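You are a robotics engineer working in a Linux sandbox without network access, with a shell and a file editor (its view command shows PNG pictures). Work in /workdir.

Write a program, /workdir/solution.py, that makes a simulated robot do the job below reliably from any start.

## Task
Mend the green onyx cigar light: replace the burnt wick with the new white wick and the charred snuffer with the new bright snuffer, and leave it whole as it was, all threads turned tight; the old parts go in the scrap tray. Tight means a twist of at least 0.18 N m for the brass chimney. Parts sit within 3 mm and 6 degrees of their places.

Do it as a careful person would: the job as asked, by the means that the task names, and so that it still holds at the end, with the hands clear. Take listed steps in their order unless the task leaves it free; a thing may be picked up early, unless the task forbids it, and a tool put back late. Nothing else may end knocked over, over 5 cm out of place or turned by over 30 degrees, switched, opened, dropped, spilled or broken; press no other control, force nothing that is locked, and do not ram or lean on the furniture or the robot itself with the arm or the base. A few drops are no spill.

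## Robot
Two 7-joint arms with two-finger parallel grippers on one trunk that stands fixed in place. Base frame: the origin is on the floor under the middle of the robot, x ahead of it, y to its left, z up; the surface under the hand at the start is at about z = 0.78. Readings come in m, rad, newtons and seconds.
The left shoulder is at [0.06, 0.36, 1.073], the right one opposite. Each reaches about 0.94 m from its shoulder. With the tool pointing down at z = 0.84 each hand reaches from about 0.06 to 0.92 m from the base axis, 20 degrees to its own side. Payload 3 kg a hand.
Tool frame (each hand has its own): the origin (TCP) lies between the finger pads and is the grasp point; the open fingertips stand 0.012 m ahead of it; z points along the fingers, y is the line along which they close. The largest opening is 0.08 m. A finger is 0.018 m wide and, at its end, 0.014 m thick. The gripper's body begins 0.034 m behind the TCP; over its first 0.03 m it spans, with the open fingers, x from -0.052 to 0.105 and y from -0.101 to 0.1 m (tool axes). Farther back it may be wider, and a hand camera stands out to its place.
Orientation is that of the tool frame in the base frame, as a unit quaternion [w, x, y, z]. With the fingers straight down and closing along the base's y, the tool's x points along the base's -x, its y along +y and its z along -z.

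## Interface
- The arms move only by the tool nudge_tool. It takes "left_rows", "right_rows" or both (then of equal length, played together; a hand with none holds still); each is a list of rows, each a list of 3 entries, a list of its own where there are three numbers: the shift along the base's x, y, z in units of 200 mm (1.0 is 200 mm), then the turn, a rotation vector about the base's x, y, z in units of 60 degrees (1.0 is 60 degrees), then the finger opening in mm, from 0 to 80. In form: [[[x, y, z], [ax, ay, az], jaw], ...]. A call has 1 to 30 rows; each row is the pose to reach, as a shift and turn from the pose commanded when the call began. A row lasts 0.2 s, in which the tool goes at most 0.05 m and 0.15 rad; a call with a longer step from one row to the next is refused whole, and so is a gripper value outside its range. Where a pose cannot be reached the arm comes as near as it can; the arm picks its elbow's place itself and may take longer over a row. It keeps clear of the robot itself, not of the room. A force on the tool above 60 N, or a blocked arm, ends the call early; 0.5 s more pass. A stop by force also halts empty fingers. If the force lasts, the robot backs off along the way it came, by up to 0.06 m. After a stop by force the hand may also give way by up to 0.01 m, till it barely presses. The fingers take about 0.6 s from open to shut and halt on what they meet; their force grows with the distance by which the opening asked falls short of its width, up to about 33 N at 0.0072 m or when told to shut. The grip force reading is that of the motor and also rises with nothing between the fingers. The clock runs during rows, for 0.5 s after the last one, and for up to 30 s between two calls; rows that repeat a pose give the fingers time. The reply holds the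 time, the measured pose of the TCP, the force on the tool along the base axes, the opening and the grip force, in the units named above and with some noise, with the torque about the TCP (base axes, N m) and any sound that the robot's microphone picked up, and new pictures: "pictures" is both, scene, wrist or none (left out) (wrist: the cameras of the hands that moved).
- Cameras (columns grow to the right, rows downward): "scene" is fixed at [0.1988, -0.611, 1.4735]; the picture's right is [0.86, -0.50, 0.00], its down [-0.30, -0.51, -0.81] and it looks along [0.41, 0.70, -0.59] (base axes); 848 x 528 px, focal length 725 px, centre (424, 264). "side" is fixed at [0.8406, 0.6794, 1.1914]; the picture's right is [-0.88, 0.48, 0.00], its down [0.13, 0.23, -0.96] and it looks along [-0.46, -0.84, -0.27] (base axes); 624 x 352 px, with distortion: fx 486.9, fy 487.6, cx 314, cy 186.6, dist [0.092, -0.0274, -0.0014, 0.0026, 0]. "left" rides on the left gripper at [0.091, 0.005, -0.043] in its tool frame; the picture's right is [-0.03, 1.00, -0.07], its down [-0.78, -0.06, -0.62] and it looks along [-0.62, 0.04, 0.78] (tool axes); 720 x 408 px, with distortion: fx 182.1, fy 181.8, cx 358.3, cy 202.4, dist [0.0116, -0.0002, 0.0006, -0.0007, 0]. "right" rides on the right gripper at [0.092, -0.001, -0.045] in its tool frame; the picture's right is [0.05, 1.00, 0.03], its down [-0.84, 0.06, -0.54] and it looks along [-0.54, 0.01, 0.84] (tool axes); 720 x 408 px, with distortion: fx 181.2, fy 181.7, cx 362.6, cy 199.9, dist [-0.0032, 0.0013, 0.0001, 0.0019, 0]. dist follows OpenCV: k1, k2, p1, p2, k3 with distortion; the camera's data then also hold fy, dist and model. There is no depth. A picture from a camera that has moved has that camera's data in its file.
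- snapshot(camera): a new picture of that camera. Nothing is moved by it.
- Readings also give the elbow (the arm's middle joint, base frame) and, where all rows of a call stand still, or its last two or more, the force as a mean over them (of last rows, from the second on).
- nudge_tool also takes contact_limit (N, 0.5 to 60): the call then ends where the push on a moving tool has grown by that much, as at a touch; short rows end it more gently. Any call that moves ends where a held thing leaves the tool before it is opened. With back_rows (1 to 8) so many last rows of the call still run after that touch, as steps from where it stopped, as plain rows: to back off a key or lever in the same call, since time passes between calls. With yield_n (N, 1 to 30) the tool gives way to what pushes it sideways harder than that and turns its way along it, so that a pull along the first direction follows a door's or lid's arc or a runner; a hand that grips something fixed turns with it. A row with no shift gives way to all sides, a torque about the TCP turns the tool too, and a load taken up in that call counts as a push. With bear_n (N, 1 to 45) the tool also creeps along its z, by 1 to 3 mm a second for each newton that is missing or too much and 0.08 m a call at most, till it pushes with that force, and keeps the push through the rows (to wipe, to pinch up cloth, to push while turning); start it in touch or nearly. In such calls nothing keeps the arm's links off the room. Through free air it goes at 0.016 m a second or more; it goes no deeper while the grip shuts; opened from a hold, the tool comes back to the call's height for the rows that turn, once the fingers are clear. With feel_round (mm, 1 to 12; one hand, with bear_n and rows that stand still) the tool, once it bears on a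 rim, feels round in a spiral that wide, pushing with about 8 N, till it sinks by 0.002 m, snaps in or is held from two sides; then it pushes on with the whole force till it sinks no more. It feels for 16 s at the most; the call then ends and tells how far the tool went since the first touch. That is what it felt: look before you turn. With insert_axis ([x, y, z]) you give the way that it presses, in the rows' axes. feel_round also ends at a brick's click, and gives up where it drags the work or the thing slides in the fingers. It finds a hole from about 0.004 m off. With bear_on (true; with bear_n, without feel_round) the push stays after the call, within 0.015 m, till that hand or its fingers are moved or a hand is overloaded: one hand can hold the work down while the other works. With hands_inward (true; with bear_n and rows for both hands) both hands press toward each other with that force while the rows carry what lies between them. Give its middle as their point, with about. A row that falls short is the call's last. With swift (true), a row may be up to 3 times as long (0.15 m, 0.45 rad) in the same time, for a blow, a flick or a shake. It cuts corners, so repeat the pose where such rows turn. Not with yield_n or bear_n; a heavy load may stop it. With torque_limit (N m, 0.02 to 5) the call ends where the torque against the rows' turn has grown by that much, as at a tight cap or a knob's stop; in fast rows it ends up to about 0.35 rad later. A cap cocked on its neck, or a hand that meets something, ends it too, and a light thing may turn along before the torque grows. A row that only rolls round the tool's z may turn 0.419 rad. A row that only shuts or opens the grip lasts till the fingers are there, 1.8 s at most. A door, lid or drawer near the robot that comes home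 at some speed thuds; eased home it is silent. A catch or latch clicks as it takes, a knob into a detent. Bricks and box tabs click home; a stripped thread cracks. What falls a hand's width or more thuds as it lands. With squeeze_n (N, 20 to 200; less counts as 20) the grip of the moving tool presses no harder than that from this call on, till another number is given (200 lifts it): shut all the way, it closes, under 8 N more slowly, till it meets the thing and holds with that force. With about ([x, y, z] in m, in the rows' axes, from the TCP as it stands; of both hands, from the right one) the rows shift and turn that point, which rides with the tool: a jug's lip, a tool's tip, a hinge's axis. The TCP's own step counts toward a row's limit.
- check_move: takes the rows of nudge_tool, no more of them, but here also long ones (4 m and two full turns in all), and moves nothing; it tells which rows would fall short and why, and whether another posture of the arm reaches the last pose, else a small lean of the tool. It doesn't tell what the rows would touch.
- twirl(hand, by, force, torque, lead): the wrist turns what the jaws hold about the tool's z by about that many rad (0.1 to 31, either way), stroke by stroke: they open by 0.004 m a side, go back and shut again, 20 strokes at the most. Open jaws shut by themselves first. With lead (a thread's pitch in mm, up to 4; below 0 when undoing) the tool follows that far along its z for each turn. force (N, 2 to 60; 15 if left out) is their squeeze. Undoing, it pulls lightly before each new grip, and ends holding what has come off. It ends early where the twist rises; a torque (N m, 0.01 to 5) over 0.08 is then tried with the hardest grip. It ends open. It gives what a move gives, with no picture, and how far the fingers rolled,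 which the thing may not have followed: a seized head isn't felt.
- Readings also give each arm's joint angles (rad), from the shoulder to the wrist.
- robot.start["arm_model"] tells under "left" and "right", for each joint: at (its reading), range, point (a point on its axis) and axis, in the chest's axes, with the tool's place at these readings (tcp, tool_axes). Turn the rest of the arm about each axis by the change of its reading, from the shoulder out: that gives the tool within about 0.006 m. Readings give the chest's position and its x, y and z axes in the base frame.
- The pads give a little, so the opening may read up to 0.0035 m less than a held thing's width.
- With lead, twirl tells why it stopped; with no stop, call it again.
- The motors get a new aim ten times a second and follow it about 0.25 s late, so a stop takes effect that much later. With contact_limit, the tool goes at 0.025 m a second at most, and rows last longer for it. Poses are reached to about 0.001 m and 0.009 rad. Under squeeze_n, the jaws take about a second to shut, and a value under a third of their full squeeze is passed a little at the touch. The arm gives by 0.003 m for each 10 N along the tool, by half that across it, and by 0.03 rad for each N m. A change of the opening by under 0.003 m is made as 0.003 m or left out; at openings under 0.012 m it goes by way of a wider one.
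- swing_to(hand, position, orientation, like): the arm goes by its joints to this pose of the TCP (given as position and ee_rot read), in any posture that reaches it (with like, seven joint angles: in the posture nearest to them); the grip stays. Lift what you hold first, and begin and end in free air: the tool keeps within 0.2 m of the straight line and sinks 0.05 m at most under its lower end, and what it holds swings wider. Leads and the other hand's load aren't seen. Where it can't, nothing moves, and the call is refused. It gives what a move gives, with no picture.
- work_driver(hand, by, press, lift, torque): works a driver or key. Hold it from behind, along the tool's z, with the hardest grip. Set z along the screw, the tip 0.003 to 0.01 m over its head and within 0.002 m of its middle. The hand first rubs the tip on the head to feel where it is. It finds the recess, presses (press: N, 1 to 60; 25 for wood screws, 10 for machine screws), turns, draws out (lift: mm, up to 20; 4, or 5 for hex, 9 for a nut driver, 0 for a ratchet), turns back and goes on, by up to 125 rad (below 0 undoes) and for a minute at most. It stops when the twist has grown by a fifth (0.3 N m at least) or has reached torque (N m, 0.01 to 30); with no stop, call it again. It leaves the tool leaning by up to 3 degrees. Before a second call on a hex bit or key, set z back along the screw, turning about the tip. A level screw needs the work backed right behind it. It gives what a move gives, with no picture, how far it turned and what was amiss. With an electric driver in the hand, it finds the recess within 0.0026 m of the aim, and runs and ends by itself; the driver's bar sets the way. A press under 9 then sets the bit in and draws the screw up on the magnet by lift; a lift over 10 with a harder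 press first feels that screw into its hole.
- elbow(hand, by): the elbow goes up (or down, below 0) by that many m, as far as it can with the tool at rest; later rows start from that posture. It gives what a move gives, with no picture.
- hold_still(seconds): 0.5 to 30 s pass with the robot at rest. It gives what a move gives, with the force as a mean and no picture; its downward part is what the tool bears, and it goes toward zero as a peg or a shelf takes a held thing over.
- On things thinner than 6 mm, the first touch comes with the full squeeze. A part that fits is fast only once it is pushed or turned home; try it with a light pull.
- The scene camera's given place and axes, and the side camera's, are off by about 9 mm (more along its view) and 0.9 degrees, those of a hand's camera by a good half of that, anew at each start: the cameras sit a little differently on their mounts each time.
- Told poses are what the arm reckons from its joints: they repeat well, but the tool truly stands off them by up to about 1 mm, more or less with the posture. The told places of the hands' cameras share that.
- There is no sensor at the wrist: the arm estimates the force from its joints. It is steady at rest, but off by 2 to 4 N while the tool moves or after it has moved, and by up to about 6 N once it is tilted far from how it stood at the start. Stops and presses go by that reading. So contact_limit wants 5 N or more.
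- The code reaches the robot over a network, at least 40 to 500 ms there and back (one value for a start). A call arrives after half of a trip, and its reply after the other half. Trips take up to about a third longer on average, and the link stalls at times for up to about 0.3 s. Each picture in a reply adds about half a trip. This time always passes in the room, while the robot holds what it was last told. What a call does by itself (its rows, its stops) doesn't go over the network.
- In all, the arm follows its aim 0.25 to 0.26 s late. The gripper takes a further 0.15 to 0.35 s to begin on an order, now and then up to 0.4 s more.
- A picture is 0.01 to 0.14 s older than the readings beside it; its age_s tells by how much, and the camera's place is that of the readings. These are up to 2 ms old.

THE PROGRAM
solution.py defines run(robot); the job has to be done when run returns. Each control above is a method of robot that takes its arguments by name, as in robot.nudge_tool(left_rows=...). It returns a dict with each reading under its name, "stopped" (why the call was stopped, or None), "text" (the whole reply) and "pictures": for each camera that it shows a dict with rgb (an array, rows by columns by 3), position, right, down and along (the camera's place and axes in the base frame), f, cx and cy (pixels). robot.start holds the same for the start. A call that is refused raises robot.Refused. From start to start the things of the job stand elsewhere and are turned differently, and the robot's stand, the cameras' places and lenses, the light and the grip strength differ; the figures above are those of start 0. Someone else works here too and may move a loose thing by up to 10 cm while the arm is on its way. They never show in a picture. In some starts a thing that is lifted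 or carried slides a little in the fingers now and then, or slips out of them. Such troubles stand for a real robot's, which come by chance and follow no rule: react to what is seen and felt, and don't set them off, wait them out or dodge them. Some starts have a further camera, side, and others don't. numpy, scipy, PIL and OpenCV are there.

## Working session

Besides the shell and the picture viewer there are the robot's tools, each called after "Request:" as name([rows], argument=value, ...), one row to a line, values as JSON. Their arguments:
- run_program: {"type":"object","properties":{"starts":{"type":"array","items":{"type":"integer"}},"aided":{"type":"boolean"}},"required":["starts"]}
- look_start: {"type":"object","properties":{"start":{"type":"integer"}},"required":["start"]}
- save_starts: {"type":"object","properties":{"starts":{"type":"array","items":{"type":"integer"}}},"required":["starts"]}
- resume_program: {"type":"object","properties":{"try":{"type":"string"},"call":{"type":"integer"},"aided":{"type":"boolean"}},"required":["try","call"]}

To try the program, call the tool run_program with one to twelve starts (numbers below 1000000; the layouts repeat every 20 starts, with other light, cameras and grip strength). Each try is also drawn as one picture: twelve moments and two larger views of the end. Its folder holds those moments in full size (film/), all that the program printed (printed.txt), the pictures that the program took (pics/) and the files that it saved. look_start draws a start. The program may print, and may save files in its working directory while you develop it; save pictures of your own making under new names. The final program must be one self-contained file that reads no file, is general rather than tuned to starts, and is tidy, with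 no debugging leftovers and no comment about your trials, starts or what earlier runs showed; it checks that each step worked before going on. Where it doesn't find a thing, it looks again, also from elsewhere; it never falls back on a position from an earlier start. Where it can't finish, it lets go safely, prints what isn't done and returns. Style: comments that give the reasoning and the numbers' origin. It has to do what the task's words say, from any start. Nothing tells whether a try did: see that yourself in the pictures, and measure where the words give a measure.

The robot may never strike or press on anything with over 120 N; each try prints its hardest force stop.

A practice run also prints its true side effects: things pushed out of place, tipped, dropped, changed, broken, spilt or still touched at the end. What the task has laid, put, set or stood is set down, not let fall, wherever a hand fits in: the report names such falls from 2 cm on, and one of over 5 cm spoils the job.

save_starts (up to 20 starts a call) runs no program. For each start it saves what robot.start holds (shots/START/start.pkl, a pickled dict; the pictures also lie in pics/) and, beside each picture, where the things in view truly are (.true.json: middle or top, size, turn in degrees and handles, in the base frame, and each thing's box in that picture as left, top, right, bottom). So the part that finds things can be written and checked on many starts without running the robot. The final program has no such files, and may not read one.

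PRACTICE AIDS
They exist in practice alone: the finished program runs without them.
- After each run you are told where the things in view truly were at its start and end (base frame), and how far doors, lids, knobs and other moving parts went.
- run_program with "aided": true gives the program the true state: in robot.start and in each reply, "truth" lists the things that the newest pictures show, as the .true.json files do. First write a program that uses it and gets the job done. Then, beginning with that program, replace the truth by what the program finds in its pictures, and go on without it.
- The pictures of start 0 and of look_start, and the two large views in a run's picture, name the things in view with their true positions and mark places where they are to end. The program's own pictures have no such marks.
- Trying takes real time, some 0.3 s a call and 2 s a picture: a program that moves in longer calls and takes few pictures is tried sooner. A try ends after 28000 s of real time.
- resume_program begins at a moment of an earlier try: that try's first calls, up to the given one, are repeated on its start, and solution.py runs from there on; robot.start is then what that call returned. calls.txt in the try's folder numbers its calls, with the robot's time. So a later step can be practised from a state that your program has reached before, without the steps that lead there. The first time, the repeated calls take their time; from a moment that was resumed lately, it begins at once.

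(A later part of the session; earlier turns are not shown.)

```bash
cd /workdir && cat src/10_geometry.py src/20_arm.py src/30_shapes.py src/35_kit.py
```

```text
import copy
import itertools
from functools import cached_property, lru_cache

import cv2
import numpy as np
from scipy.optimize import least_squares
from scipy.spatial import cKDTree
from scipy.spatial.transform import Rotation

MM = 0.001
DEG = np.pi / 180
X, Y, Z = np.eye(3)


class Trouble(Exception):
    """A step did not work; it may be tried again after a fresh look."""


# ---------------------------------------------------------------- geometry

def unit(v):
    v = np.asarray(v, float)
    return v / np.maximum(np.linalg.norm(v, axis=-1, keepdims=True), 1e-12)


def turn(vector):
    """The rotation matrix of a rotation vector."""
    return cv2.Rodrigues(np.asarray(vector, float))[0]


def turn_vector(matrix):
    return Rotation.from_matrix(matrix).as_rotvec()


def angle_between(a, b):
    return float(np.arctan2(np.linalg.norm(np.cross(a, b)), np.dot(a, b)))


def shortest_turn(a, b):
    """The rotation vector that takes direction a to direction b."""
    axis = np.cross(a, b)
    if np.linalg.norm(axis) < 1e-9:
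        axis = np.cross(a, X if abs(a[0]) < 0.9 else Y)
    return unit(axis) * angle_between(a, b)


def heading(azimuth):
    return np.array([np.cos(azimuth), np.sin(azimuth), 0.0])


def grid(*ranges):
    """All combinations of the given coordinates, one to a row."""
    return np.stack(np.meshgrid(*ranges, indexing="ij"), -1).reshape(-1, len(ranges))


class Pose:
    """A frame: its origin p and its axes, the columns of R."""

    def __init__(self, p=(0, 0, 0), R=np.eye(3)):
        self.p = np.array(p, float)
        self.R = np.array(R, float)

    def __mul__(self, other):
        return Pose(self.p + self.R @ other.p, self.R @ other.R)

    def __add__(self, shift):
        return Pose(self.p + shift, self.R)

    def inverse(self):
        return Pose(-self.R.T @ self.p, self.R.T)

    def outer(self, points):
        """Points given in this frame, in the frame around it."""
        return np.asarray(points) @ self.R.T + self.p

    def inner(self, points):
        """Points given in the frame around this one, in this frame."""
        return (np.asarray(points) - self.p) @ self.R

    @property
    def axis(self):
        return self.R[:, 2]

    @property
    def tilt(self):
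        return angle_between(self.axis, Z)

    @property
    def yaw(self):
        return float(np.arctan2(self.R[1, 0], self.R[0, 0]))


def tool_down(azimuth, lean=0.0, sideways=0.0):
    """Tool axes with the fingers down and the hand's camera toward azimuth.

    With lean above 0 the wrist leans toward that azimuth, which lowers the
    camera; sideways rocks the hand along its closing line.
    """
    return (turn(Z * azimuth) @ turn(Y * lean) @ turn(X * sideways)
            @ np.diag([1.0, -1.0, -1.0]))


def between(a, b, step=0.04, whole_turns=0):
    """Poses on the straight way from a to b, each one row of nudge_tool apart.

    The tool's z swings the short way while the tool rolls about it; the roll
    may take the long way round (whole_turns), away from the wrist's stop.
    """
    swing = shortest_turn(a.axis, b.axis)
    rest = (turn(swing) @ a.R).T @ b.R
    roll = np.arctan2(rest[1, 0], rest[0, 0]) + 2 * np.pi * whole_turns
    # A row may turn by 0.15 rad; the two turns can add up.
    count = int(np.ceil(max(np.linalg.norm(b.p - a.p) / step,
                            (np.linalg.norm(swing) + abs(roll)) / 0.145, 1)))
    return [Pose(a.p + t * (b.p - a.p), turn(t * swing) @ a.R @ turn(t * roll * Z))
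            for t in np.arange(1, count + 1) / count]


# -------------------------------------------------------------- kinematics

class Arm:
    """The joints of one arm: which poses it reaches, and in what posture."""

    LIMIT_MARGIN = 0.10     # rad that every joint keeps from its stops
    LINK_RADIUS = 0.075     # m: half the forearm's thickness, and a little more

    def __init__(self, model, chest):
        self.zero = np.array(model["at"])
        self.low, self.high = np.array(model["range"]).T
        self.points = chest.outer(model["point"])
        self.axes = unit(np.array(model["axis"]) @ chest.R.T)
        self.tool = chest * Pose(model["tcp"], np.array(model["tool_axes"]).T)
        self.cross = np.array([np.cross(np.eye(3), axis) for axis in self.axes])
        self.shoulder = self.points[0]

    def forward(self, q):
        """For rows of joint angles: TCPs, tool axes, joint points, joint axes."""
        R, shift = np.tile(np.eye(3), (len(q), 1, 1)), np.zeros((len(q), 3))
        points, axes = [], []
        for i, K in enumerate(self.cross):
            points.append(R @ self.points[i] + shift)
            axes.append(R @ self.axes[i])
            angle = (q[:, i] - self.zero[i])[:, None, None]
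            R = R @ (np.eye(3) + np.sin(angle) * K + (1 - np.cos(angle)) * (K @ K))
            shift = points[-1] - R @ self.points[i]
        return R @ self.tool.p + shift, R @ self.tool.R, np.stack(points, 1), np.stack(axes, 1)

    def _step(self, q, p, R, ease=0.0):
        """One damped least-squares step toward p, R; also how far off q was.

        With ease, the spare freedom is spent on lowering the strain.
        """
        tcp, tool, points, axes = self.forward(q)
        lever = 0.3     # m: weighs a turn against a shift
        error = np.hstack([p - tcp, lever * turn_vector(R @ tool.transpose(0, 2, 1))])
        Jt = np.concatenate([np.cross(axes, tcp[:, None] - points), lever * axes], 2)
        J = Jt.transpose(0, 2, 1)
        drift = np.clip(-ease * (self._strains(q + 1e-4) - self._strains(q)) / 1e-4, -0.3, 0.3)
        wanted = error[..., None] - J @ drift[..., None]
        dq = drift + (Jt @ np.linalg.solve(J @ Jt + 2e-4 * np.eye(6), wanted))[..., 0]
        dq /= np.maximum(1, np.abs(dq).max(1, keepdims=True) / 0.6)
        return np.clip(q + dq, self.low, self.high), np.linalg.norm(error, axis=1)

    def _strains(self, q):
        """A cost for each joint: nearness to a stop, a dropped elbow, a rolled forearm."""
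        room = np.minimum(q - self.low, self.high - q)
        return 4 * np.maximum(0.6 - room, 0) ** 2 + np.array([0, 0, 0.5, 0, 0.05, 0, 0]) * q ** 2

    def strain(self, q):
        return self._strains(q).sum(-1)

    def _sound(self, q):
        """Off the stops, and bent at the elbow (it is straight at 0.47 rad)."""
        room = np.minimum(q - self.low, self.high - q).min(1)
        return (room > self.LIMIT_MARGIN) & (q[:, 3] > 0.75)

    def postures(self, poses):
        """The easiest posture for each pose and its strain (inf: out of reach)."""
        wrists = [(0.0, 0.8), (1.4, 1.3), (-1.4, 1.3)]     # first guesses for joints 5 and 6
        p = np.repeat([pose.p for pose in poses], len(wrists), 0)
        R = np.repeat([pose.R for pose in poses], len(wrists), 0)
        q = np.array([[0, 0.3, 0, 1.9, a, b, 0] for a, b in wrists] * len(poses))
        reach = p - 0.2 * R[:, :, 2] - self.shoulder
        q[:, 0] = np.arctan2(reach[:, 1], reach[:, 0]) * self.axes[0, 2]
        middle = (self.low[6] + self.high[6]) / 2
        for i in range(32):
            if i % 4 == 0 and i < 16:
                # Let the last joint take up the roll at once, by either way round.
                _, tool, _, axes = self.forward(q)
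                rest = tool.transpose(0, 2, 1) @ R
                roll = np.arctan2(rest[:, 1, 0] - rest[:, 0, 1], rest[:, 0, 0] + rest[:, 1, 1])
                q[:, 6] += roll * (axes[:, 6] * tool[:, :, 2]).sum(1)
                q[:, 6] = (q[:, 6] - middle + np.pi) % (2 * np.pi) + middle - np.pi
            q, error = self._step(q, p, R, ease=0.3 if i < 27 else 0.0)
        strain = np.where((error < MM) & self._sound(q), self.strain(q), np.inf)
        best = strain.reshape(len(poses), -1).argmin(1) + np.arange(len(poses)) * len(wrists)
        return q[best], strain[best]

    def follow(self, q, path):
        """The postures along a path from q, or None where the arm would jam."""
        q, postures = np.array([q]), []
        for pose in path:
            for _ in range(3):
                q, error = self._step(q, pose.p, pose.R)
            if error[0] > 3 * MM or np.minimum(q - self.low, self.high - q).min() < 0.02:
                return None
            postures.append(q[0])
        return postures

    def links(self, q):
        """Centres of balls of LINK_RADIUS that cover the wrist and forearm."""
        points = self.forward(np.array([q]))[2][0]
        return points[5] + np.linspace(0, 1, 7)[:, None] * (points[3] - points[5])



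# ------------------------------------------------------------------ shapes
# A shape gives its edges as an eye sees them (points and directions), tells
# which points it hides from an eye, and has a cloud of points on its surface.

def spaced(a, b, step):
    """Points about a step apart on the line from a to b, ends left out."""
    count = max(1, round(np.linalg.norm(np.subtract(b, a)) / step))
    return a + (np.arange(count)[:, None] + 0.5) / count * np.subtract(b, a)


def span_in_boxes(boxes, points, eye):
    """Where the line from each point (0) to the eye (1) enters and leaves each box."""
    ways = (eye - points)[:, None, :, None]
    cuts = (boxes - points[:, None, :, None]) / np.where(abs(ways) < 1e-9, 1e-9, ways)
    return np.maximum(cuts.min(3).max(2), 0), np.minimum(cuts.max(3).min(2), 1)


class Boxes:
    """Upright boxes (x0, x1, y0, y1, z0, z1, in mm); with a step, their edges count."""

    def __init__(self, *boxes, step=None, spacing=6):
        self.boxes = np.array(boxes, float).reshape(-1, 3, 2)
        self.spacing = spacing
        self.corners = np.array([grid(*box) for box in self.boxes])
        lines = [(point, unit(b - a)) for corners in self.corners if step
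                 for a, b in itertools.combinations(np.unique(corners, axis=0), 2)
                 if np.count_nonzero(a != b) == 1 for point in spaced(a, b, step)]
        self.lines = np.array(lines).reshape(-1, 2, 3)

    def edges(self, eye):
        return self.lines[:, 0], self.lines[:, 1]

    def hides(self, points, eye):
        enter, leave = span_in_boxes(self.boxes, points, eye)
        inside = np.where(leave < 1, leave - enter, 0)      # a camera looks out of its own box
        return inside.max(1) * np.linalg.norm(eye - points, axis=1) > 0.5

    def distances(self, points):
        """From each box to the nearest of the points; below 0 where one is inside."""
        out = np.abs(points[:, None] - self.boxes.mean(2)) - np.ptp(self.boxes, axis=2) / 2
        return (np.linalg.norm(np.maximum(out, 0), axis=2)
                + np.minimum(out.max(2), 0)).min(0, initial=1000)

    @cached_property
    def cloud(self):
        skins = []
        for box in self.boxes:
            points = grid(*[np.linspace(a, b, int(np.ceil((b - a) / self.spacing)) + 1)
                            for a, b in box])
            skins.append(points[(points[:, :, None] == box).any((1, 2))])
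        return np.vstack(skins)


class Lathe:
    """A body turned about z: (radius, height) corners in mm, bottom up and round."""

    CELL = 0.1      # mm: grain of the table that tells inside from outside

    def __init__(self, *outline, step=2.0):
        self.outline = np.array(outline, float)
        self.radius, self.top = self.outline.max(0)
        self.bounds = np.array([[[-self.radius, self.radius]] * 2
                                + [[self.outline[:, 1].min(), self.top]]])
        inside = np.zeros((int(self.top / self.CELL) + 2, int(1.5 * self.radius / self.CELL)), "u1")
        cv2.fillPoly(inside, [np.round(self.outline / self.CELL).astype(np.int32)], 1)
        self.inside = cv2.erode(inside, np.ones((5, 5))) > 0    # its own skin hides nothing
        self.middle = self.CELL * np.average(np.arange(len(inside)),    # height of its centre of mass
                                             weights=inside @ np.arange(inside.shape[1]))

        sides = [(a, b) for a, b in zip(self.outline, np.roll(self.outline, -1, 0))
                 if a[0] + b[0] > 0]
        self.flanks = np.array([(*point, *unit(b - a)) for a, b in sides
                                if b[1] - a[1] > step / 2 for point in spaced(a, b, step)])
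        # Points round each corner, with the normals of the two faces that meet there.
        self.rings = np.array([
            [b[0] * out + b[1] * Z] + [dz * out - dr * Z for dr, dz in (unit(b - a), unit(d - c))]
            for (a, b), (c, d) in zip(sides, sides[1:] + sides[:1]) if b[0] > 0
            for out in self._round(b[0], step)])
        self.cloud = np.array([r * out + z * Z for a, b in sides
                               for r, z in (a, *spaced(a, b, 5)[1:]) for out in self._round(r, 5)])

    @staticmethod
    def _round(radius, step):
        """Directions to points a step apart on a circle."""
        count = int(2 * np.pi * radius / step) + 1
        return [heading(2 * np.pi * i / count) for i in range(count)]

    def edges(self, eye):
        # A corner shows where it is sharp (over 40 degrees) or where the outline runs along it.
        ring, before, after = self.rings.transpose(1, 0, 2)
        facing = sum(((eye - ring) * normal).sum(1) > 0 for normal in (before, after))
        ring = ring[(facing == 1) | (facing == 2) & ((before * after).sum(1) < np.cos(40 * DEG))]
        points, ways = [ring], [unit(np.cross(Z, ring))]
        # The line of sight grazes a flank where it is square to the normal (dz, -dr).
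        r, z, dr, dz = self.flanks.T
        cosine = (r + dr / dz * (eye[2] - z)) / max(np.hypot(*eye[:2]), 1e-6)
        grazed = abs(cosine) < 1
        for side in (1, -1):
            angle = np.arctan2(eye[1], eye[0]) + side * np.arccos(np.clip(cosine, -1, 1))
            points.append(np.c_[r * np.cos(angle), r * np.sin(angle), z][grazed])
            ways.append(np.c_[dr * np.cos(angle), dr * np.sin(angle), dz][grazed])
        return np.vstack(points), np.vstack(ways)

    def hides(self, points, eye):
        enter, leave = span_in_boxes(self.bounds, points, eye)
        hidden = (leave > enter)[:, 0]
        along = (enter + (leave - enter) * np.linspace(0.1, 0.98, 16) ** 1.5)[hidden]
        probes = points[hidden, None] + along[..., None] * (eye - points)[hidden, None]
        cells = np.array([probes[..., 2], np.hypot(probes[..., 0], probes[..., 1])]) / self.CELL
        hidden[hidden] = self.inside[tuple(cells.astype(int))].any(1)
        return hidden


class Thing:
    """Shapes that stand somewhere (pose; None while unknown) at some scale (m a mm)."""

    def __init__(self, name, *shapes, pose=None, scale=MM):
        self.name, self.shapes, self.pose, self.scale = name, shapes, pose, scale

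    def at(self, pose, scale=None):
        """A copy of the thing in another place."""
        other = copy.copy(self)
        other.pose, other.scale = pose, scale or self.scale
        return other

    def outer(self, points):
        return self.pose.outer(self.scale * np.asarray(points))

    def inner(self, points):
        return self.pose.inner(points) / self.scale

    def cloud(self):
        return self.outer(np.vstack([shape.cloud for shape in self.shapes]))

    def hides(self, points, eye):
        points, eye = self.inner(points), self.inner(eye)
        return np.any([shape.hides(points, eye) for shape in self.shapes], 0)

    def edges(self, eye, screens=()):
        """The edges that neither the thing itself nor a screen hides from the eye."""
        points, ways = map(np.vstack, zip(*[shape.edges(self.inner(eye)) for shape in self.shapes]))
        points, ways = self.outer(points), ways @ self.pose.R.T
        for screen in (self, *screens):
            seen = ~screen.hides(points, eye)
            points, ways = points[seen], ways[seen]
        return points, ways


@lru_cache(maxsize=None)
def gripper_boxes(gap):
    """The gripper in its tool frame with the fingers gap mm apart.

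    The first six boxes are the fingers, which thicken toward their roots. The
    ends are as specified; the rest is measured in pictures of the hand.
    """
    fingers = [(-half, half, *sorted((side * gap / 2, side * (gap / 2 + thick))), z0, z1)
               for half, thick, z0, z1 in ((9, 14, -10, 12), (10, 20, -22, -10), (10.5, 26, -34, -22))
               for side in (1, -1)]
    return Boxes(*fingers,
                 (-15, 15, -101, 101, -60, -34), (-21, 21, -102, 102, -100, -50),    # body
                 (-52, -20, -16, 16, -82, -44),                                      # plug box
                 (72, 108, -16, 16, -82, -44), (20, 80, -6, 6, -100, -66),           # camera
                 (-44, 44, -44, 44, -230, -100), (-30, 30, -88, 88, -155, -105),     # wrist
                 spacing=8)


def gripper(pose, gap):
    return Thing("gripper", gripper_boxes(round(gap / MM)), pose=pose)


# ----------------------------------------------------------------- the kit
# Sizes in mm, measured in close pictures, for a kit whose onyx foot is 80 mm
# wide. Kits differ by one scale, which the cameras find.

class Part(Thing):
    """A loose, round part of the lighter.

    seat: height of its foot over the board when it is in its place.
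    grip: radius that the pads take, and the height under which they must not reach.
    rests: the tilts, in degrees, in which it can come to rest.
    tone: weights on the logarithms of red, green and blue that make it stand out.
    proud: how far above its seat it stays till it is screwed or pressed home.
    """

    def __init__(self, name, lathe, seat, grip, rests, tone, proud=0):
        super().__init__(name, lathe)
        self.lathe, self.seat, self.rests, self.tone = lathe, seat, rests, tone
        self.grip_radius, self.grip_height = grip
        self.proud = proud

    @property
    def middle(self):
        return self.outer(self.lathe.middle * Z)

    @property
    def underside(self):
        """The height of its lowest point."""
        r, z = self.lathe.outline.T
        tilt = self.pose.tilt
        return self.pose.p[2] + self.scale * (z * np.cos(tilt) - r * np.sin(tilt)).min()

    def resting(self, spot, tilt=0.0, azimuth=0.0):
        """A copy that rests with its middle over spot, its top tipped toward azimuth."""
        part = self.at(Pose(spot, turn(azimuth * Z) @ turn(tilt * Y)))
        return part.at(part.pose + (spot - np.array([*part.middle[:2], part.underside])))


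BOARD_THICKNESS, FELT_LENGTH = 11.5, 392
BOARD_HALF = np.array([102.5, 201.5])
BOARD = (Boxes((-97.3, 97.3, -196, 196, 0, 0), step=8, spacing=400),             # felt
         Boxes((-102.5, -102.5, -201.5, 201.5, -6, 0), (102.5, 102.5, -201.5, 201.5, -6, 0),
               (-102.5, 102.5, -201.5, -201.5, -6, 0), (-102.5, 102.5, 201.5, 201.5, -6, 0)),
         Boxes(*[(-37.3, -10.7, y, y + 26.6, 0, 34.5) for y in (-178, -117)], step=5))   # blocks
LIGHTER_ON_BOARD = np.array([48, 0, 0])
ONYX_HALF, ONYX_TOP, NECK_TOP = 40, 22, 68
LIGHTER = (Boxes((-40, 40, -40, 40, 0, ONYX_TOP), step=5),
           Boxes(*[(x, x + 21, y, y + 21, 0, 9) for x in (-48, 27) for y in (-48, 27)]),    # cleats
           Boxes((-3.5, 3.5, -26.5, -15.5, 57, 83.5), spacing=3),                           # flint wheel
           Lathe((0, 22), (28.5, 22), (28.5, 24), (25, 24), (25, 54), (26, 54), (26, 57),
                 (14, 60), (11, 61), (11, 68), (5.4, 68), (5.4, 40), (0, 40), step=2.5))
TRAY_HALF, TRAY_FLOOR = np.array([44.5, 59.5]), 4
TRAY = (Boxes(*[(*sorted((side * 44.5, side * 47.5)), -50, 50, 17, 17) for side in (1, -1)],
              *[(-35, 35, *sorted((side * 59.5, side * 62.5)), 17, 17) for side in (1, -1)], step=5),)
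WICK = Lathe((0, 0), (2.2, 0), (2.2, 24), (3.8, 24), (4.7, 25.5), (4.7, 33.8), (7.6, 33.8),
             (7.6, 36.6), (5, 36.6), (5, 48), (2.2, 48), (2.2, 58.5), (0, 58.5))
COLLAR = Lathe((5.6, 0), (9, 0), (9, 13), (5.6, 13))
CHIMNEY = Lathe((11.5, 0), (14, 0), (14, 26), (14.6, 26), (14.6, 38), (11.5, 38))
SNUFFER = Lathe((0, 0), (9.8, 0), (11, 1.2), (11, 6.6), (14.2, 6.6), (14.1, 14), (12.3, 18.5),
                (7.5, 21.6), (2.6, 23.8), (5.7, 27.3), (5.7, 31.2), (2.5, 33.7), (0, 33.7))
KNOB_RADIUS, KNOB_HEIGHT = 5.6, 29.4
BRASS, SOOT, STEEL = (0.5, 0.5, -1), (-0.3, -0.7, 0), (0, 0, 1)


class Bench:
    """The things of the job, where they were last seen."""

    def __init__(self):
        self.board, self.tray = Thing("board", *BOARD), Thing("scrap tray", *TRAY)
        self.lighter = Thing("lighter", *LIGHTER)
        self.collar = Part("collar", COLLAR, 70.5, (9, 2.5), (0, 90), STEEL)
        self.chimney = Part("chimney", CHIMNEY, 61, (14.6, 26), (0, 90, 180), BRASS, 5.5)
        self.old_wick, self.new_wick = (
            Part(name, WICK, 34, (5, 37.6), (0, 90), tone)
            for name, tone in (("burnt wick", SOOT), ("white wick", BRASS)))
        self.old_snuffer, self.new_snuffer = (
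            Part(name, SNUFFER, 92.6, (14.2, 6.5), (0, 57, 90, 117), tone, 2)
            for name, tone in (("charred snuffer", SOOT), ("bright snuffer", BRASS)))
        self.parts = [self.old_wick, self.collar, self.chimney, self.old_snuffer,
                      self.new_wick, self.new_snuffer]
        self.stack = self.parts[:4]     # what is on the lighter, from the bottom up

    def things(self, *but):
        return [thing for thing in (self.board, self.lighter, self.tray, *self.parts)
                if thing.pose and thing.name not in [other.name for other in but]]

    def seated(self, part):
        return part.at(self.lighter.pose + self.lighter.scale * part.seat * Z)

    def summit(self):
        """The height of the lighter's middle: its neck, or the highest part on it."""
        return self.lighter.outer(max([NECK_TOP] + [part.seat + part.lathe.top
                                                    for part in self.stack]) * Z)[2]

    def set_lighter(self, pose, scale):
        self.lighter.pose = pose
        for thing in (self.lighter, *self.parts):
            thing.scale = scale
        for part in self.stack:
            part.pose = self.seated(part).pose

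    def floor(self, points):
        """The height of what lies under each point: table, board, tray or onyx."""
        heights = np.full(np.shape(points)[:-1], self.board.outer(-BOARD_THICKNESS * Z)[2])
        for thing, half, top in ((self.board, BOARD_HALF, 0), (self.tray, TRAY_HALF, TRAY_FLOOR),
                                 (self.lighter, ONYX_HALF, ONYX_TOP)):
            if thing.pose:
                over = (abs(thing.inner(points)[..., :2]) <= half).all(-1)
                heights = np.where(over, thing.outer(top * Z)[2], heights)
        return heights
```

```bash
cd /workdir && cat src/40_cameras.py src/45_fitting.py src/47_search.py
```

```text
# ----------------------------------------------------------------- cameras

class View:
    """One picture with its camera. A hand's view also knows the gripper in it."""

    def __init__(self, picture, mount=None, screens=()):
        self.rgb = np.ascontiguousarray(picture["rgb"], np.uint8)
        u, _, vt = np.linalg.svd(np.array([picture[key] for key in ("right", "down", "along")]).T)
        self.told = Pose(picture["position"], u @ vt)
        self.pose = self.told * (mount or Pose())
        self.focal = np.array([picture["f"], picture.get("fy", picture["f"])], float)
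        self.centre = np.array([picture["cx"], picture["cy"]], float)
        self.distortion = np.array(picture.get("dist", np.zeros(5)), float)
        self.screens = list(screens)

    def project(self, points):
        """Pixels of points; far outside the picture where the lens model ends."""
        local = self.pose.inner(points)
        depth = np.maximum(local[..., 2], 1e-4)
        x, y = local[..., 0] / depth, local[..., 1] / depth
        k1, k2, p1, p2, k3 = self.distortion
        r2 = x * x + y * y
        gain = 1 + r2 * (k1 + r2 * (k2 + r2 * k3))
        pixels = np.stack([x * gain + 2 * p1 * x * y + p2 * (r2 + 2 * x * x),
                           y * gain + 2 * p2 * x * y + p1 * (r2 + 2 * y * y)], -1)
        # Beyond 58 degrees off the axis the polynomial may fold back.
        return np.where(r2[..., None] < 2.6, pixels * self.focal + self.centre, -1000)

    def shows(self, pixels):
        return ((pixels > 2) & (pixels < np.array(self.rgb.shape[1::-1]) - 3)).all(-1)

    @staticmethod
    def read(image, pixels):
        """An image's values at a table of pixels; 0 outside."""
        return cv2.remap(image, pixels.astype(np.float32), None, cv2.INTER_LINEAR)

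    @cached_property
    def gradients(self):
        """The colour gradient's products xx, yy and xy at each pixel.

        The root of the brightness makes edges in shadow count as well.
        """
        image = cv2.GaussianBlur(np.sqrt(self.rgb.astype(np.float32) + 10), None, 0.6)
        gx, gy = (cv2.Scharr(image, -1, *order) / 32 for order in ((1, 0), (0, 1)))
        return np.dstack([(gx * gx).sum(2), (gy * gy).sum(2), (gx * gy).sum(2)])

    @cached_property
    def grain(self):
        """The gradient that noise and plain textures reach; an edge has more."""
        return max(2.5 * float(np.sqrt(np.median(self.gradients[::3, ::3, :2].sum(2)))), 0.2)

    @cached_property
    def bearings(self):
        """Cosine and sine of twice the edge's angle, fading out where there is no edge.

        Compared with an expected edge this gives 1 on a match and 0 on average
        in clutter, however strong.
        """
        xx, yy, xy = cv2.split(cv2.GaussianBlur(self.gradients, None, 0.6))
        return np.dstack([xx - yy, 2 * xy]) / (xx + yy + self.grain ** 2)[..., None]

    @cached_property
    def green(self):
        """Felt: hues from 90 to 185 degrees leave room for any colour cast."""
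        hsv = cv2.cvtColor(cv2.blur(self.rgb, (3, 3)), cv2.COLOR_RGB2HSV)
        return cv2.inRange(hsv, (45, 35, 20), (92, 255, 255)) // 255


def level_grid(centre, half, step):
    """A square table of points on the level plane through centre."""
    offsets = np.arange(-half, half, step)
    return centre + grid(offsets, offsets, [0.0]).reshape(len(offsets), -1, 3)


def disc(radius):
    return cv2.getStructuringElement(cv2.MORPH_ELLIPSE, (2 * int(radius) + 1,) * 2)


def find_mount(views, centre):
    """How a hand's camera truly sits against its told place, from its own pictures.

    Two lines of sight to one spot must meet. The spots are matched in pictures
    redrawn as from above, where wood grain looks alike from all sides.
    """
    sift = cv2.SIFT_create(2500, contrastThreshold=0.012, enable_precise_upscale=True)
    plane = level_grid(centre, 0.33, MM)
    spots = []
    for view in views:
        pixels = view.project(plane)
        above = view.read(cv2.cvtColor(view.rgb, cv2.COLOR_RGB2GRAY), pixels)
        keys, marks = sift.detectAndCompute(
            above, cv2.erode(view.shows(pixels).astype("u1"), np.ones((15, 15))))
        if len(keys) > 10:
            points = plane[0, 0] + MM * np.array([(key.pt[1], key.pt[0], 0) for key in keys])
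            spots.append((view.told, unit(view.pose.inner(points)), marks))
    pairs = [(a.p, a.R, rays_a[best.queryIdx], b.p, b.R, rays_b[best.trainIdx])
             for (a, rays_a, marks_a), (b, rays_b, marks_b) in itertools.combinations(spots, 2)
             for best, second in cv2.BFMatcher().knnMatch(marks_a, marks_b, k=2)
             if best.distance < 0.75 * second.distance]
    if len(pairs) < 60:
        raise Trouble("the hand's pictures have too little in common")
    pa, Ra, ray_a, pb, Rb, ray_b = map(np.array, zip(*pairs))

    def misses(x):
        """The angle by which each pair of lines misses."""
        a = np.einsum("nij,nj->ni", Ra, ray_a @ turn(x[3:]).T)
        b = np.einsum("nij,nj->ni", Rb, ray_b @ turn(x[3:]).T)
        base = pb - pa + (Rb - Ra) @ x[:3]
        return (np.cross(a, b) * base).sum(1) / np.sqrt(
            (np.cross(a, base) ** 2 + np.cross(b, base) ** 2).sum(1) + 1e-12)

    x = np.zeros(6)
    for gate, noise in ((0.08, 0.01), (0.02, 0.003), (0.008, 0.0015)):     # false matches drop out
        good = abs(misses(x)) < gate
        x = least_squares(lambda x: misses(x)[good], x, loss="cauchy", f_scale=noise).x
    log("mount", len(pairs), good.sum(), x[:3] / MM, x[3:] / DEG, np.median(abs(misses(x)[good])) * 1000)  # DEV
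    return Pose(x[:3], turn(x[3:]))


def find_felt(views):
    """Roughly, the board's pose and scale, from its green felt.

    Its height is the one at which the views agree best on where the green is.
    """
    def votes(z, step):
        plane = level_grid(np.array([0.6, 0, z]), 0.55, step)     # all that the arms reach
        pixels = [view.project(plane) for view in views]
        return (plane, sum(view.read(view.green, p).astype(int) for view, p in zip(views, pixels)),
                sum(view.shows(p) for view, p in zip(views, pixels)))

    def felt(green, shown, step):
        """The largest green patch; pieces that a thing on the board parts count as one."""
        mask = cv2.morphologyEx(((green >= 2) & (2 * green > shown)).astype("u1"),
                                cv2.MORPH_OPEN, disc(0.012 / step))
        labels = cv2.connectedComponents(cv2.dilate(mask, disc(0.06 / step)))[1]
        return mask & (labels == np.bincount(labels.ravel(), mask.ravel()).argmax())

    def agreement(z):
        _, green, shown = votes(z, 0.008)
        near = cv2.dilate(felt(green, shown, 0.008), disc(10)) > 0
        return (green * (green - 1))[near].sum() / ((green * (shown - 1))[near].sum() + 500)

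    plane, green, shown = votes(max(np.arange(0.6, 0.95, 0.006), key=agreement), 0.003)
    points = plane[felt(green, shown, 0.003) > 0]
    if len(points) * 0.003 ** 2 < 0.02:     # m2: a quarter of the felt
        raise Trouble("the green board is not in sight")
    corners = cv2.boxPoints(cv2.minAreaRect(points[:, :2].astype(np.float32)))
    long_side = max(corners[1] - corners[0], corners[2] - corners[1], key=np.linalg.norm)
    scale = float(np.linalg.norm(long_side)) / FELT_LENGTH
    if not 0.8 < scale / MM < 1.2:          # a wrong height would show as a wrong size
        raise Trouble("the green patch does not have the board's size")
    yaw = np.arctan2(long_side[1], long_side[0]) % np.pi - np.pi / 2
    return Pose((*corners.mean(0), points[0, 2]), turn(yaw * Z)), scale


# ------------------------------------------------- fitting shapes to edges

def seen_edges(things, view, screens):
    """The things' edges that a view shows: points, pixels, normals in the picture, weights.

    An edge counts by the length that it shows, and little unless it is an
    outline: brass against brass is faint.
    """
    eye, found = view.pose.p, []
    for thing in things:
        others = [other for other in things if other is not thing]
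        points, ways = thing.edges(eye, [*view.screens, *screens, *others])
        weights = (np.linalg.norm(np.cross(ways, unit(points - eye)), axis=1)
                   * np.where(thing.hides(points, 2 * points - eye), 0.25, 1))
        found.append((points, ways, weights))
    points, ways, weights = map(np.concatenate, zip(*found))
    pixels = view.project(points)
    normals = unit(view.project(points + 1e-4 * ways) - pixels)[:, ::-1] * (1, -1)
    shown = view.shows(pixels)
    return points[shown], pixels[shown], normals[shown], weights[shown]


def doubled(normals):
    return np.stack([normals[:, 0] ** 2 - normals[:, 1] ** 2, 2 * normals.prod(1)], -1)


def match(things, views, screens=()):
    """How well the views bear the things' edges out: about 0 by chance, 1 at best."""
    total, count = 0, 10      # a few edges prove little
    for view in views:
        _, pixels, normals, weights = seen_edges(things, view, screens)
        if len(pixels):
            total += weights @ (view.read(view.bearings, pixels[None])[0] * doubled(normals)).sum(1)
            count += weights.sum()
    return float(total / count)


def nearest_edges(view, pixels, normals, window):
    """How far along each normal the picture has an edge, and how sure that is (0 to 1)."""
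    offsets = np.arange(-np.ceil(2.5 * window), np.ceil(2.5 * window) + 0.1, 0.5)
    xx, yy, xy = cv2.split(view.read(view.gradients, pixels[:, None]
                                     + offsets[:, None] * normals[:, None]))
    cosine, sine = doubled(normals).T[..., None]
    strength = cv2.blur((xx - yy) * cosine + 2 * xy * sine - 0.4 * (xx + yy), (3, 1))
    before, here, after = strength[:, :-2], strength[:, 1:-1], strength[:, 2:]
    peaks = (here > before) & (here >= after) & (here > 0)
    found = offsets[1:-1] + 0.25 * (after - before) / np.where(peaks, 2 * here - before - after, np.inf)
    weights = peaks * here / (abs(here) + view.grain ** 2) * np.exp(-0.5 * (found / window) ** 2)
    total = weights.sum(1)
    return (weights * found).sum(1) / (total + 1e-9), total / (total + 0.4)


def fit(things, views, screens, reach, shift, rotation=(0, 0, 0), growth=0.0):
    """Copies of the things, moved as one till their edges lie on those in the views.

    Edges are first sought within reach (m), then ever more narrowly. shift (m),
    rotation (rad) and growth say how far each is expected to be off; 0 holds it.
    """
    spread = np.array([*np.broadcast_to(shift, 3), *rotation, growth])
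    moved = np.zeros(7)
    for stage in range(9):
        centre = np.vstack([thing.cloud() for thing in things]).mean(0)
        matrix, vector = np.eye(7), -moved
        for view in views:
            points, pixels, normals, weights = seen_edges(things, view, screens)
            if not len(points):
                continue
            # Pixels that each edge moves for a shift of its point along x, y and z.
            slopes = ((view.project(points[:, None] + 1e-4 * np.eye(3)) - pixels[:, None])
                      * normals[:, None]).sum(2).clip(-1, 1) / 1e-4
            pixels_per_m = np.median(np.linalg.norm(slopes, axis=1))
            noise = np.hypot(0.7, 0.3 * MM * pixels_per_m)      # of the picture and of the shape
            window = max(noise, reach * 0.65 ** stage * pixels_per_m)
            offsets, sure = nearest_edges(view, pixels, normals, window)
            arms = points - centre
            rows = np.c_[slopes, np.cross(arms, slopes), (arms * slopes).sum(1)] * spread
            weighted = rows.T * sure * weights / (4 * noise ** 2)   # some 4 neighbours err alike
            matrix, vector = matrix + weighted @ rows, vector + weighted @ offsets
        step = np.linalg.solve(matrix, vector)
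        moved = moved + step
        step = step * spread
        R, gain = turn(step[3:6]), 1 + step[6]
        things = [thing.at(Pose(centre + step[:3] + gain * R @ (thing.pose.p - centre),
                                R @ thing.pose.R), gain * thing.scale) for thing in things]
    return things


# --------------------------------------------------------------- searching

def best_shift(variants, views, reach, step):
    """Of all variants of a thing and all level shifts within reach, the best match."""
    shifts = level_grid(np.zeros(3), reach, step).reshape(-1, 3)
    scores = []
    for thing in variants:
        total, count = np.zeros(len(shifts)), 10
        for view in views:
            points, _, normals, weights = (a[::2] for a in seen_edges([thing], view, ()))
            if len(points):
                bearings = view.read(view.bearings, view.project(points + shifts[:, None]))
                total += bearings.reshape(len(shifts), -1) @ (weights[:, None] * doubled(normals)).ravel()
                count += weights.sum()
        scores.append(total / count)
    variant, shift = np.unravel_index(np.argmax(scores), np.shape(scores))
    return variants[variant].at(variants[variant].pose + shifts[shift])


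def peaks(scores, spacing, count):
    """Indices of the highest local peaks of a table."""
    rows, columns = np.nonzero((scores == cv2.dilate(scores, disc(spacing))) & (scores > 0))
    return sorted(zip(rows, columns), key=lambda index: -scores[index])[:count]


def in_most_views(views, plane, measure):
    """A measure of the pictures redrawn on a plane, as reached in most views of each spot."""
    values = []
    for view in views:
        pixels = view.project(plane)
        picture = cv2.remap(view.rgb, pixels.astype(np.float32), None, cv2.INTER_LINEAR,
                            borderMode=cv2.BORDER_REPLICATE)
        values.append(np.where(view.shows(pixels), measure(picture), np.inf))
    values = np.sort(values, 0)
    count = np.isfinite(values).sum(0)
    return np.where(count >= 2, np.take_along_axis(values, count[None] // 3, 0)[0], 0).astype("f4")


def work_area(bench, step):
    """Spots on the board and the table, and which lie near enough to hold a thing."""
    plane = level_grid(bench.board.pose.p, 0.4, step)
    plane[..., 2] = bench.floor(plane)
    # Things start up to 7 cm beside the board and may be moved by 10 more.
    return plane, (abs(bench.board.inner(plane)[..., :2]) < BOARD_HALF + 170).all(-1)


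def find_tray(bench, views):
    """The tray, sought by its rim round the greyest patches; and its match."""
    def greyness(rgb):
        return np.maximum(0, 100 - cv2.cvtColor(rgb, cv2.COLOR_RGB2HSV)[..., 1].astype(float))

    plane, near = work_area(bench, 0.005)
    grey = cv2.blur(in_most_views(views, plane + 0.01 * Z, greyness), (17, 17)) * near
    screens, found = bench.things(bench.tray), []
    for index in peaks(grey, 10, 3):
        variants = [bench.tray.at(Pose(plane[index], turn(yaw * DEG * Z)), bench.board.scale)
                    for yaw in range(0, 180, 5)]
        tray = fit([best_shift(variants, views, 0.03, 0.003)], views, screens,
                   0.005, (0.01, 0.01, 0.0001), (0, 0, 0.1))
        found.append((tray[0], match(tray, views, screens)))
    return max(found, key=lambda pair: pair[1], default=(None, 0))


def tone_step(part, views):
    """By how much the part's middle has more of its tone than the ground round it."""
    steps = []
    for view in views:
        sight = unit(part.middle - view.pose.p)
        ring = np.array([turn(sight * angle * DEG) @ unit(np.cross(sight, X))
                         for angle in range(0, 360, 20)]) * part.scale
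        pixels = view.project(part.middle + [0.6 * part.grip_radius * ring,
                                             (part.lathe.radius + 9) * ring])
        if view.shows(pixels).all():
            inner, outer = np.median(np.log(view.read(view.rgb, pixels) + 15.0) @ part.tone, 1)
            steps.append(inner - outer)
    return float(np.median(steps)) if steps else 0.0


def likeness(bench, part, views):
    """The match of a part's edges, raised or lowered by up to 0.25 for its tone."""
    return match([part], views, bench.things(part)) + 0.25 * np.tanh(tone_step(part, views) / 0.5)


def settle(bench, part, views):
    """A loose part fitted to the views, and its likeness."""
    tipping = 0.1 if np.sin(part.pose.tilt) > 0.2 else 0.01       # what stands, stands straight
    part = fit([part], views, bench.things(part), 0.002,
               (0.005, 0.005, 0.001), (tipping, tipping, 0.2))[0]
    return part, likeness(bench, part, views)


def try_rest(bench, part, spot, tilt, views):
    """The part as it best rests with this tilt near a spot, and its likeness."""
    # Headings so close that the part's ends move by under 6 mm from one to the next.
    headings = np.arange(0, 360, 600 // part.lathe.top) * DEG if np.sin(tilt) > 0.1 else [0.0]
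    variants = [part.resting(spot, tilt, azimuth) for azimuth in headings]
    return settle(bench, best_shift(variants, views, 0.011, 0.002), views)


def blobs(table, radius):
    """How much a table falls off to all sides of each cell; ridges and steps give nothing."""
    smooth = cv2.GaussianBlur(table, None, 0.7 * radius)
    xx, yy, xy = (cv2.Sobel(smooth, -1, *order) for order in ((2, 0), (0, 2), (1, 1)))
    return -(xx + yy) / 2 - np.hypot((xx - yy) / 2, xy)


def find_part(bench, part, views, count=5):
    """Likely places of a loose part with their likenesses, the best first.

    Its shape is tried, in all ways that it can rest, where a blob at its height
    stands out from the ground in most views, by the part's tone or by any.
    """
    def tone(rgb):
        return cv2.morphologyEx((np.log(rgb + 15.0) @ part.tone).astype("f4"),
                                cv2.MORPH_TOPHAT, disc(12))

    def contrast(rgb):
        ground = cv2.medianBlur(rgb, 35)        # 7 cm: twice the widest part
        return np.linalg.norm(np.sqrt(rgb + 10.0) - np.sqrt(ground + 10.0), axis=2)

    step = 0.002
    plane, near = work_area(bench, step)
    found = []
    for tilt in np.array(part.rests) * DEG:
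        lift = part.resting(np.zeros(3), tilt).middle
        spots = []
        for cue in (tone, contrast):
            table = blobs(in_most_views(views, plane + lift, cue), part.lathe.radius * MM / step)
            tops = np.array([plane[index] for index in peaks(table * near, 5, 60)]).reshape(-1, 3)
            covered = np.any([thing.hides(tops + lift, plane[0, 0] + 100 * Z)
                              for thing in bench.things(part)], 0)
            spots += [spot for spot in tops[~covered][:count]
                      if all(np.linalg.norm(spot - other) > 0.006 for other in spots)]
        found += [try_rest(bench, part, spot, tilt, views) for spot in spots]
    return sorted(found, key=lambda pair: -pair[1])
```

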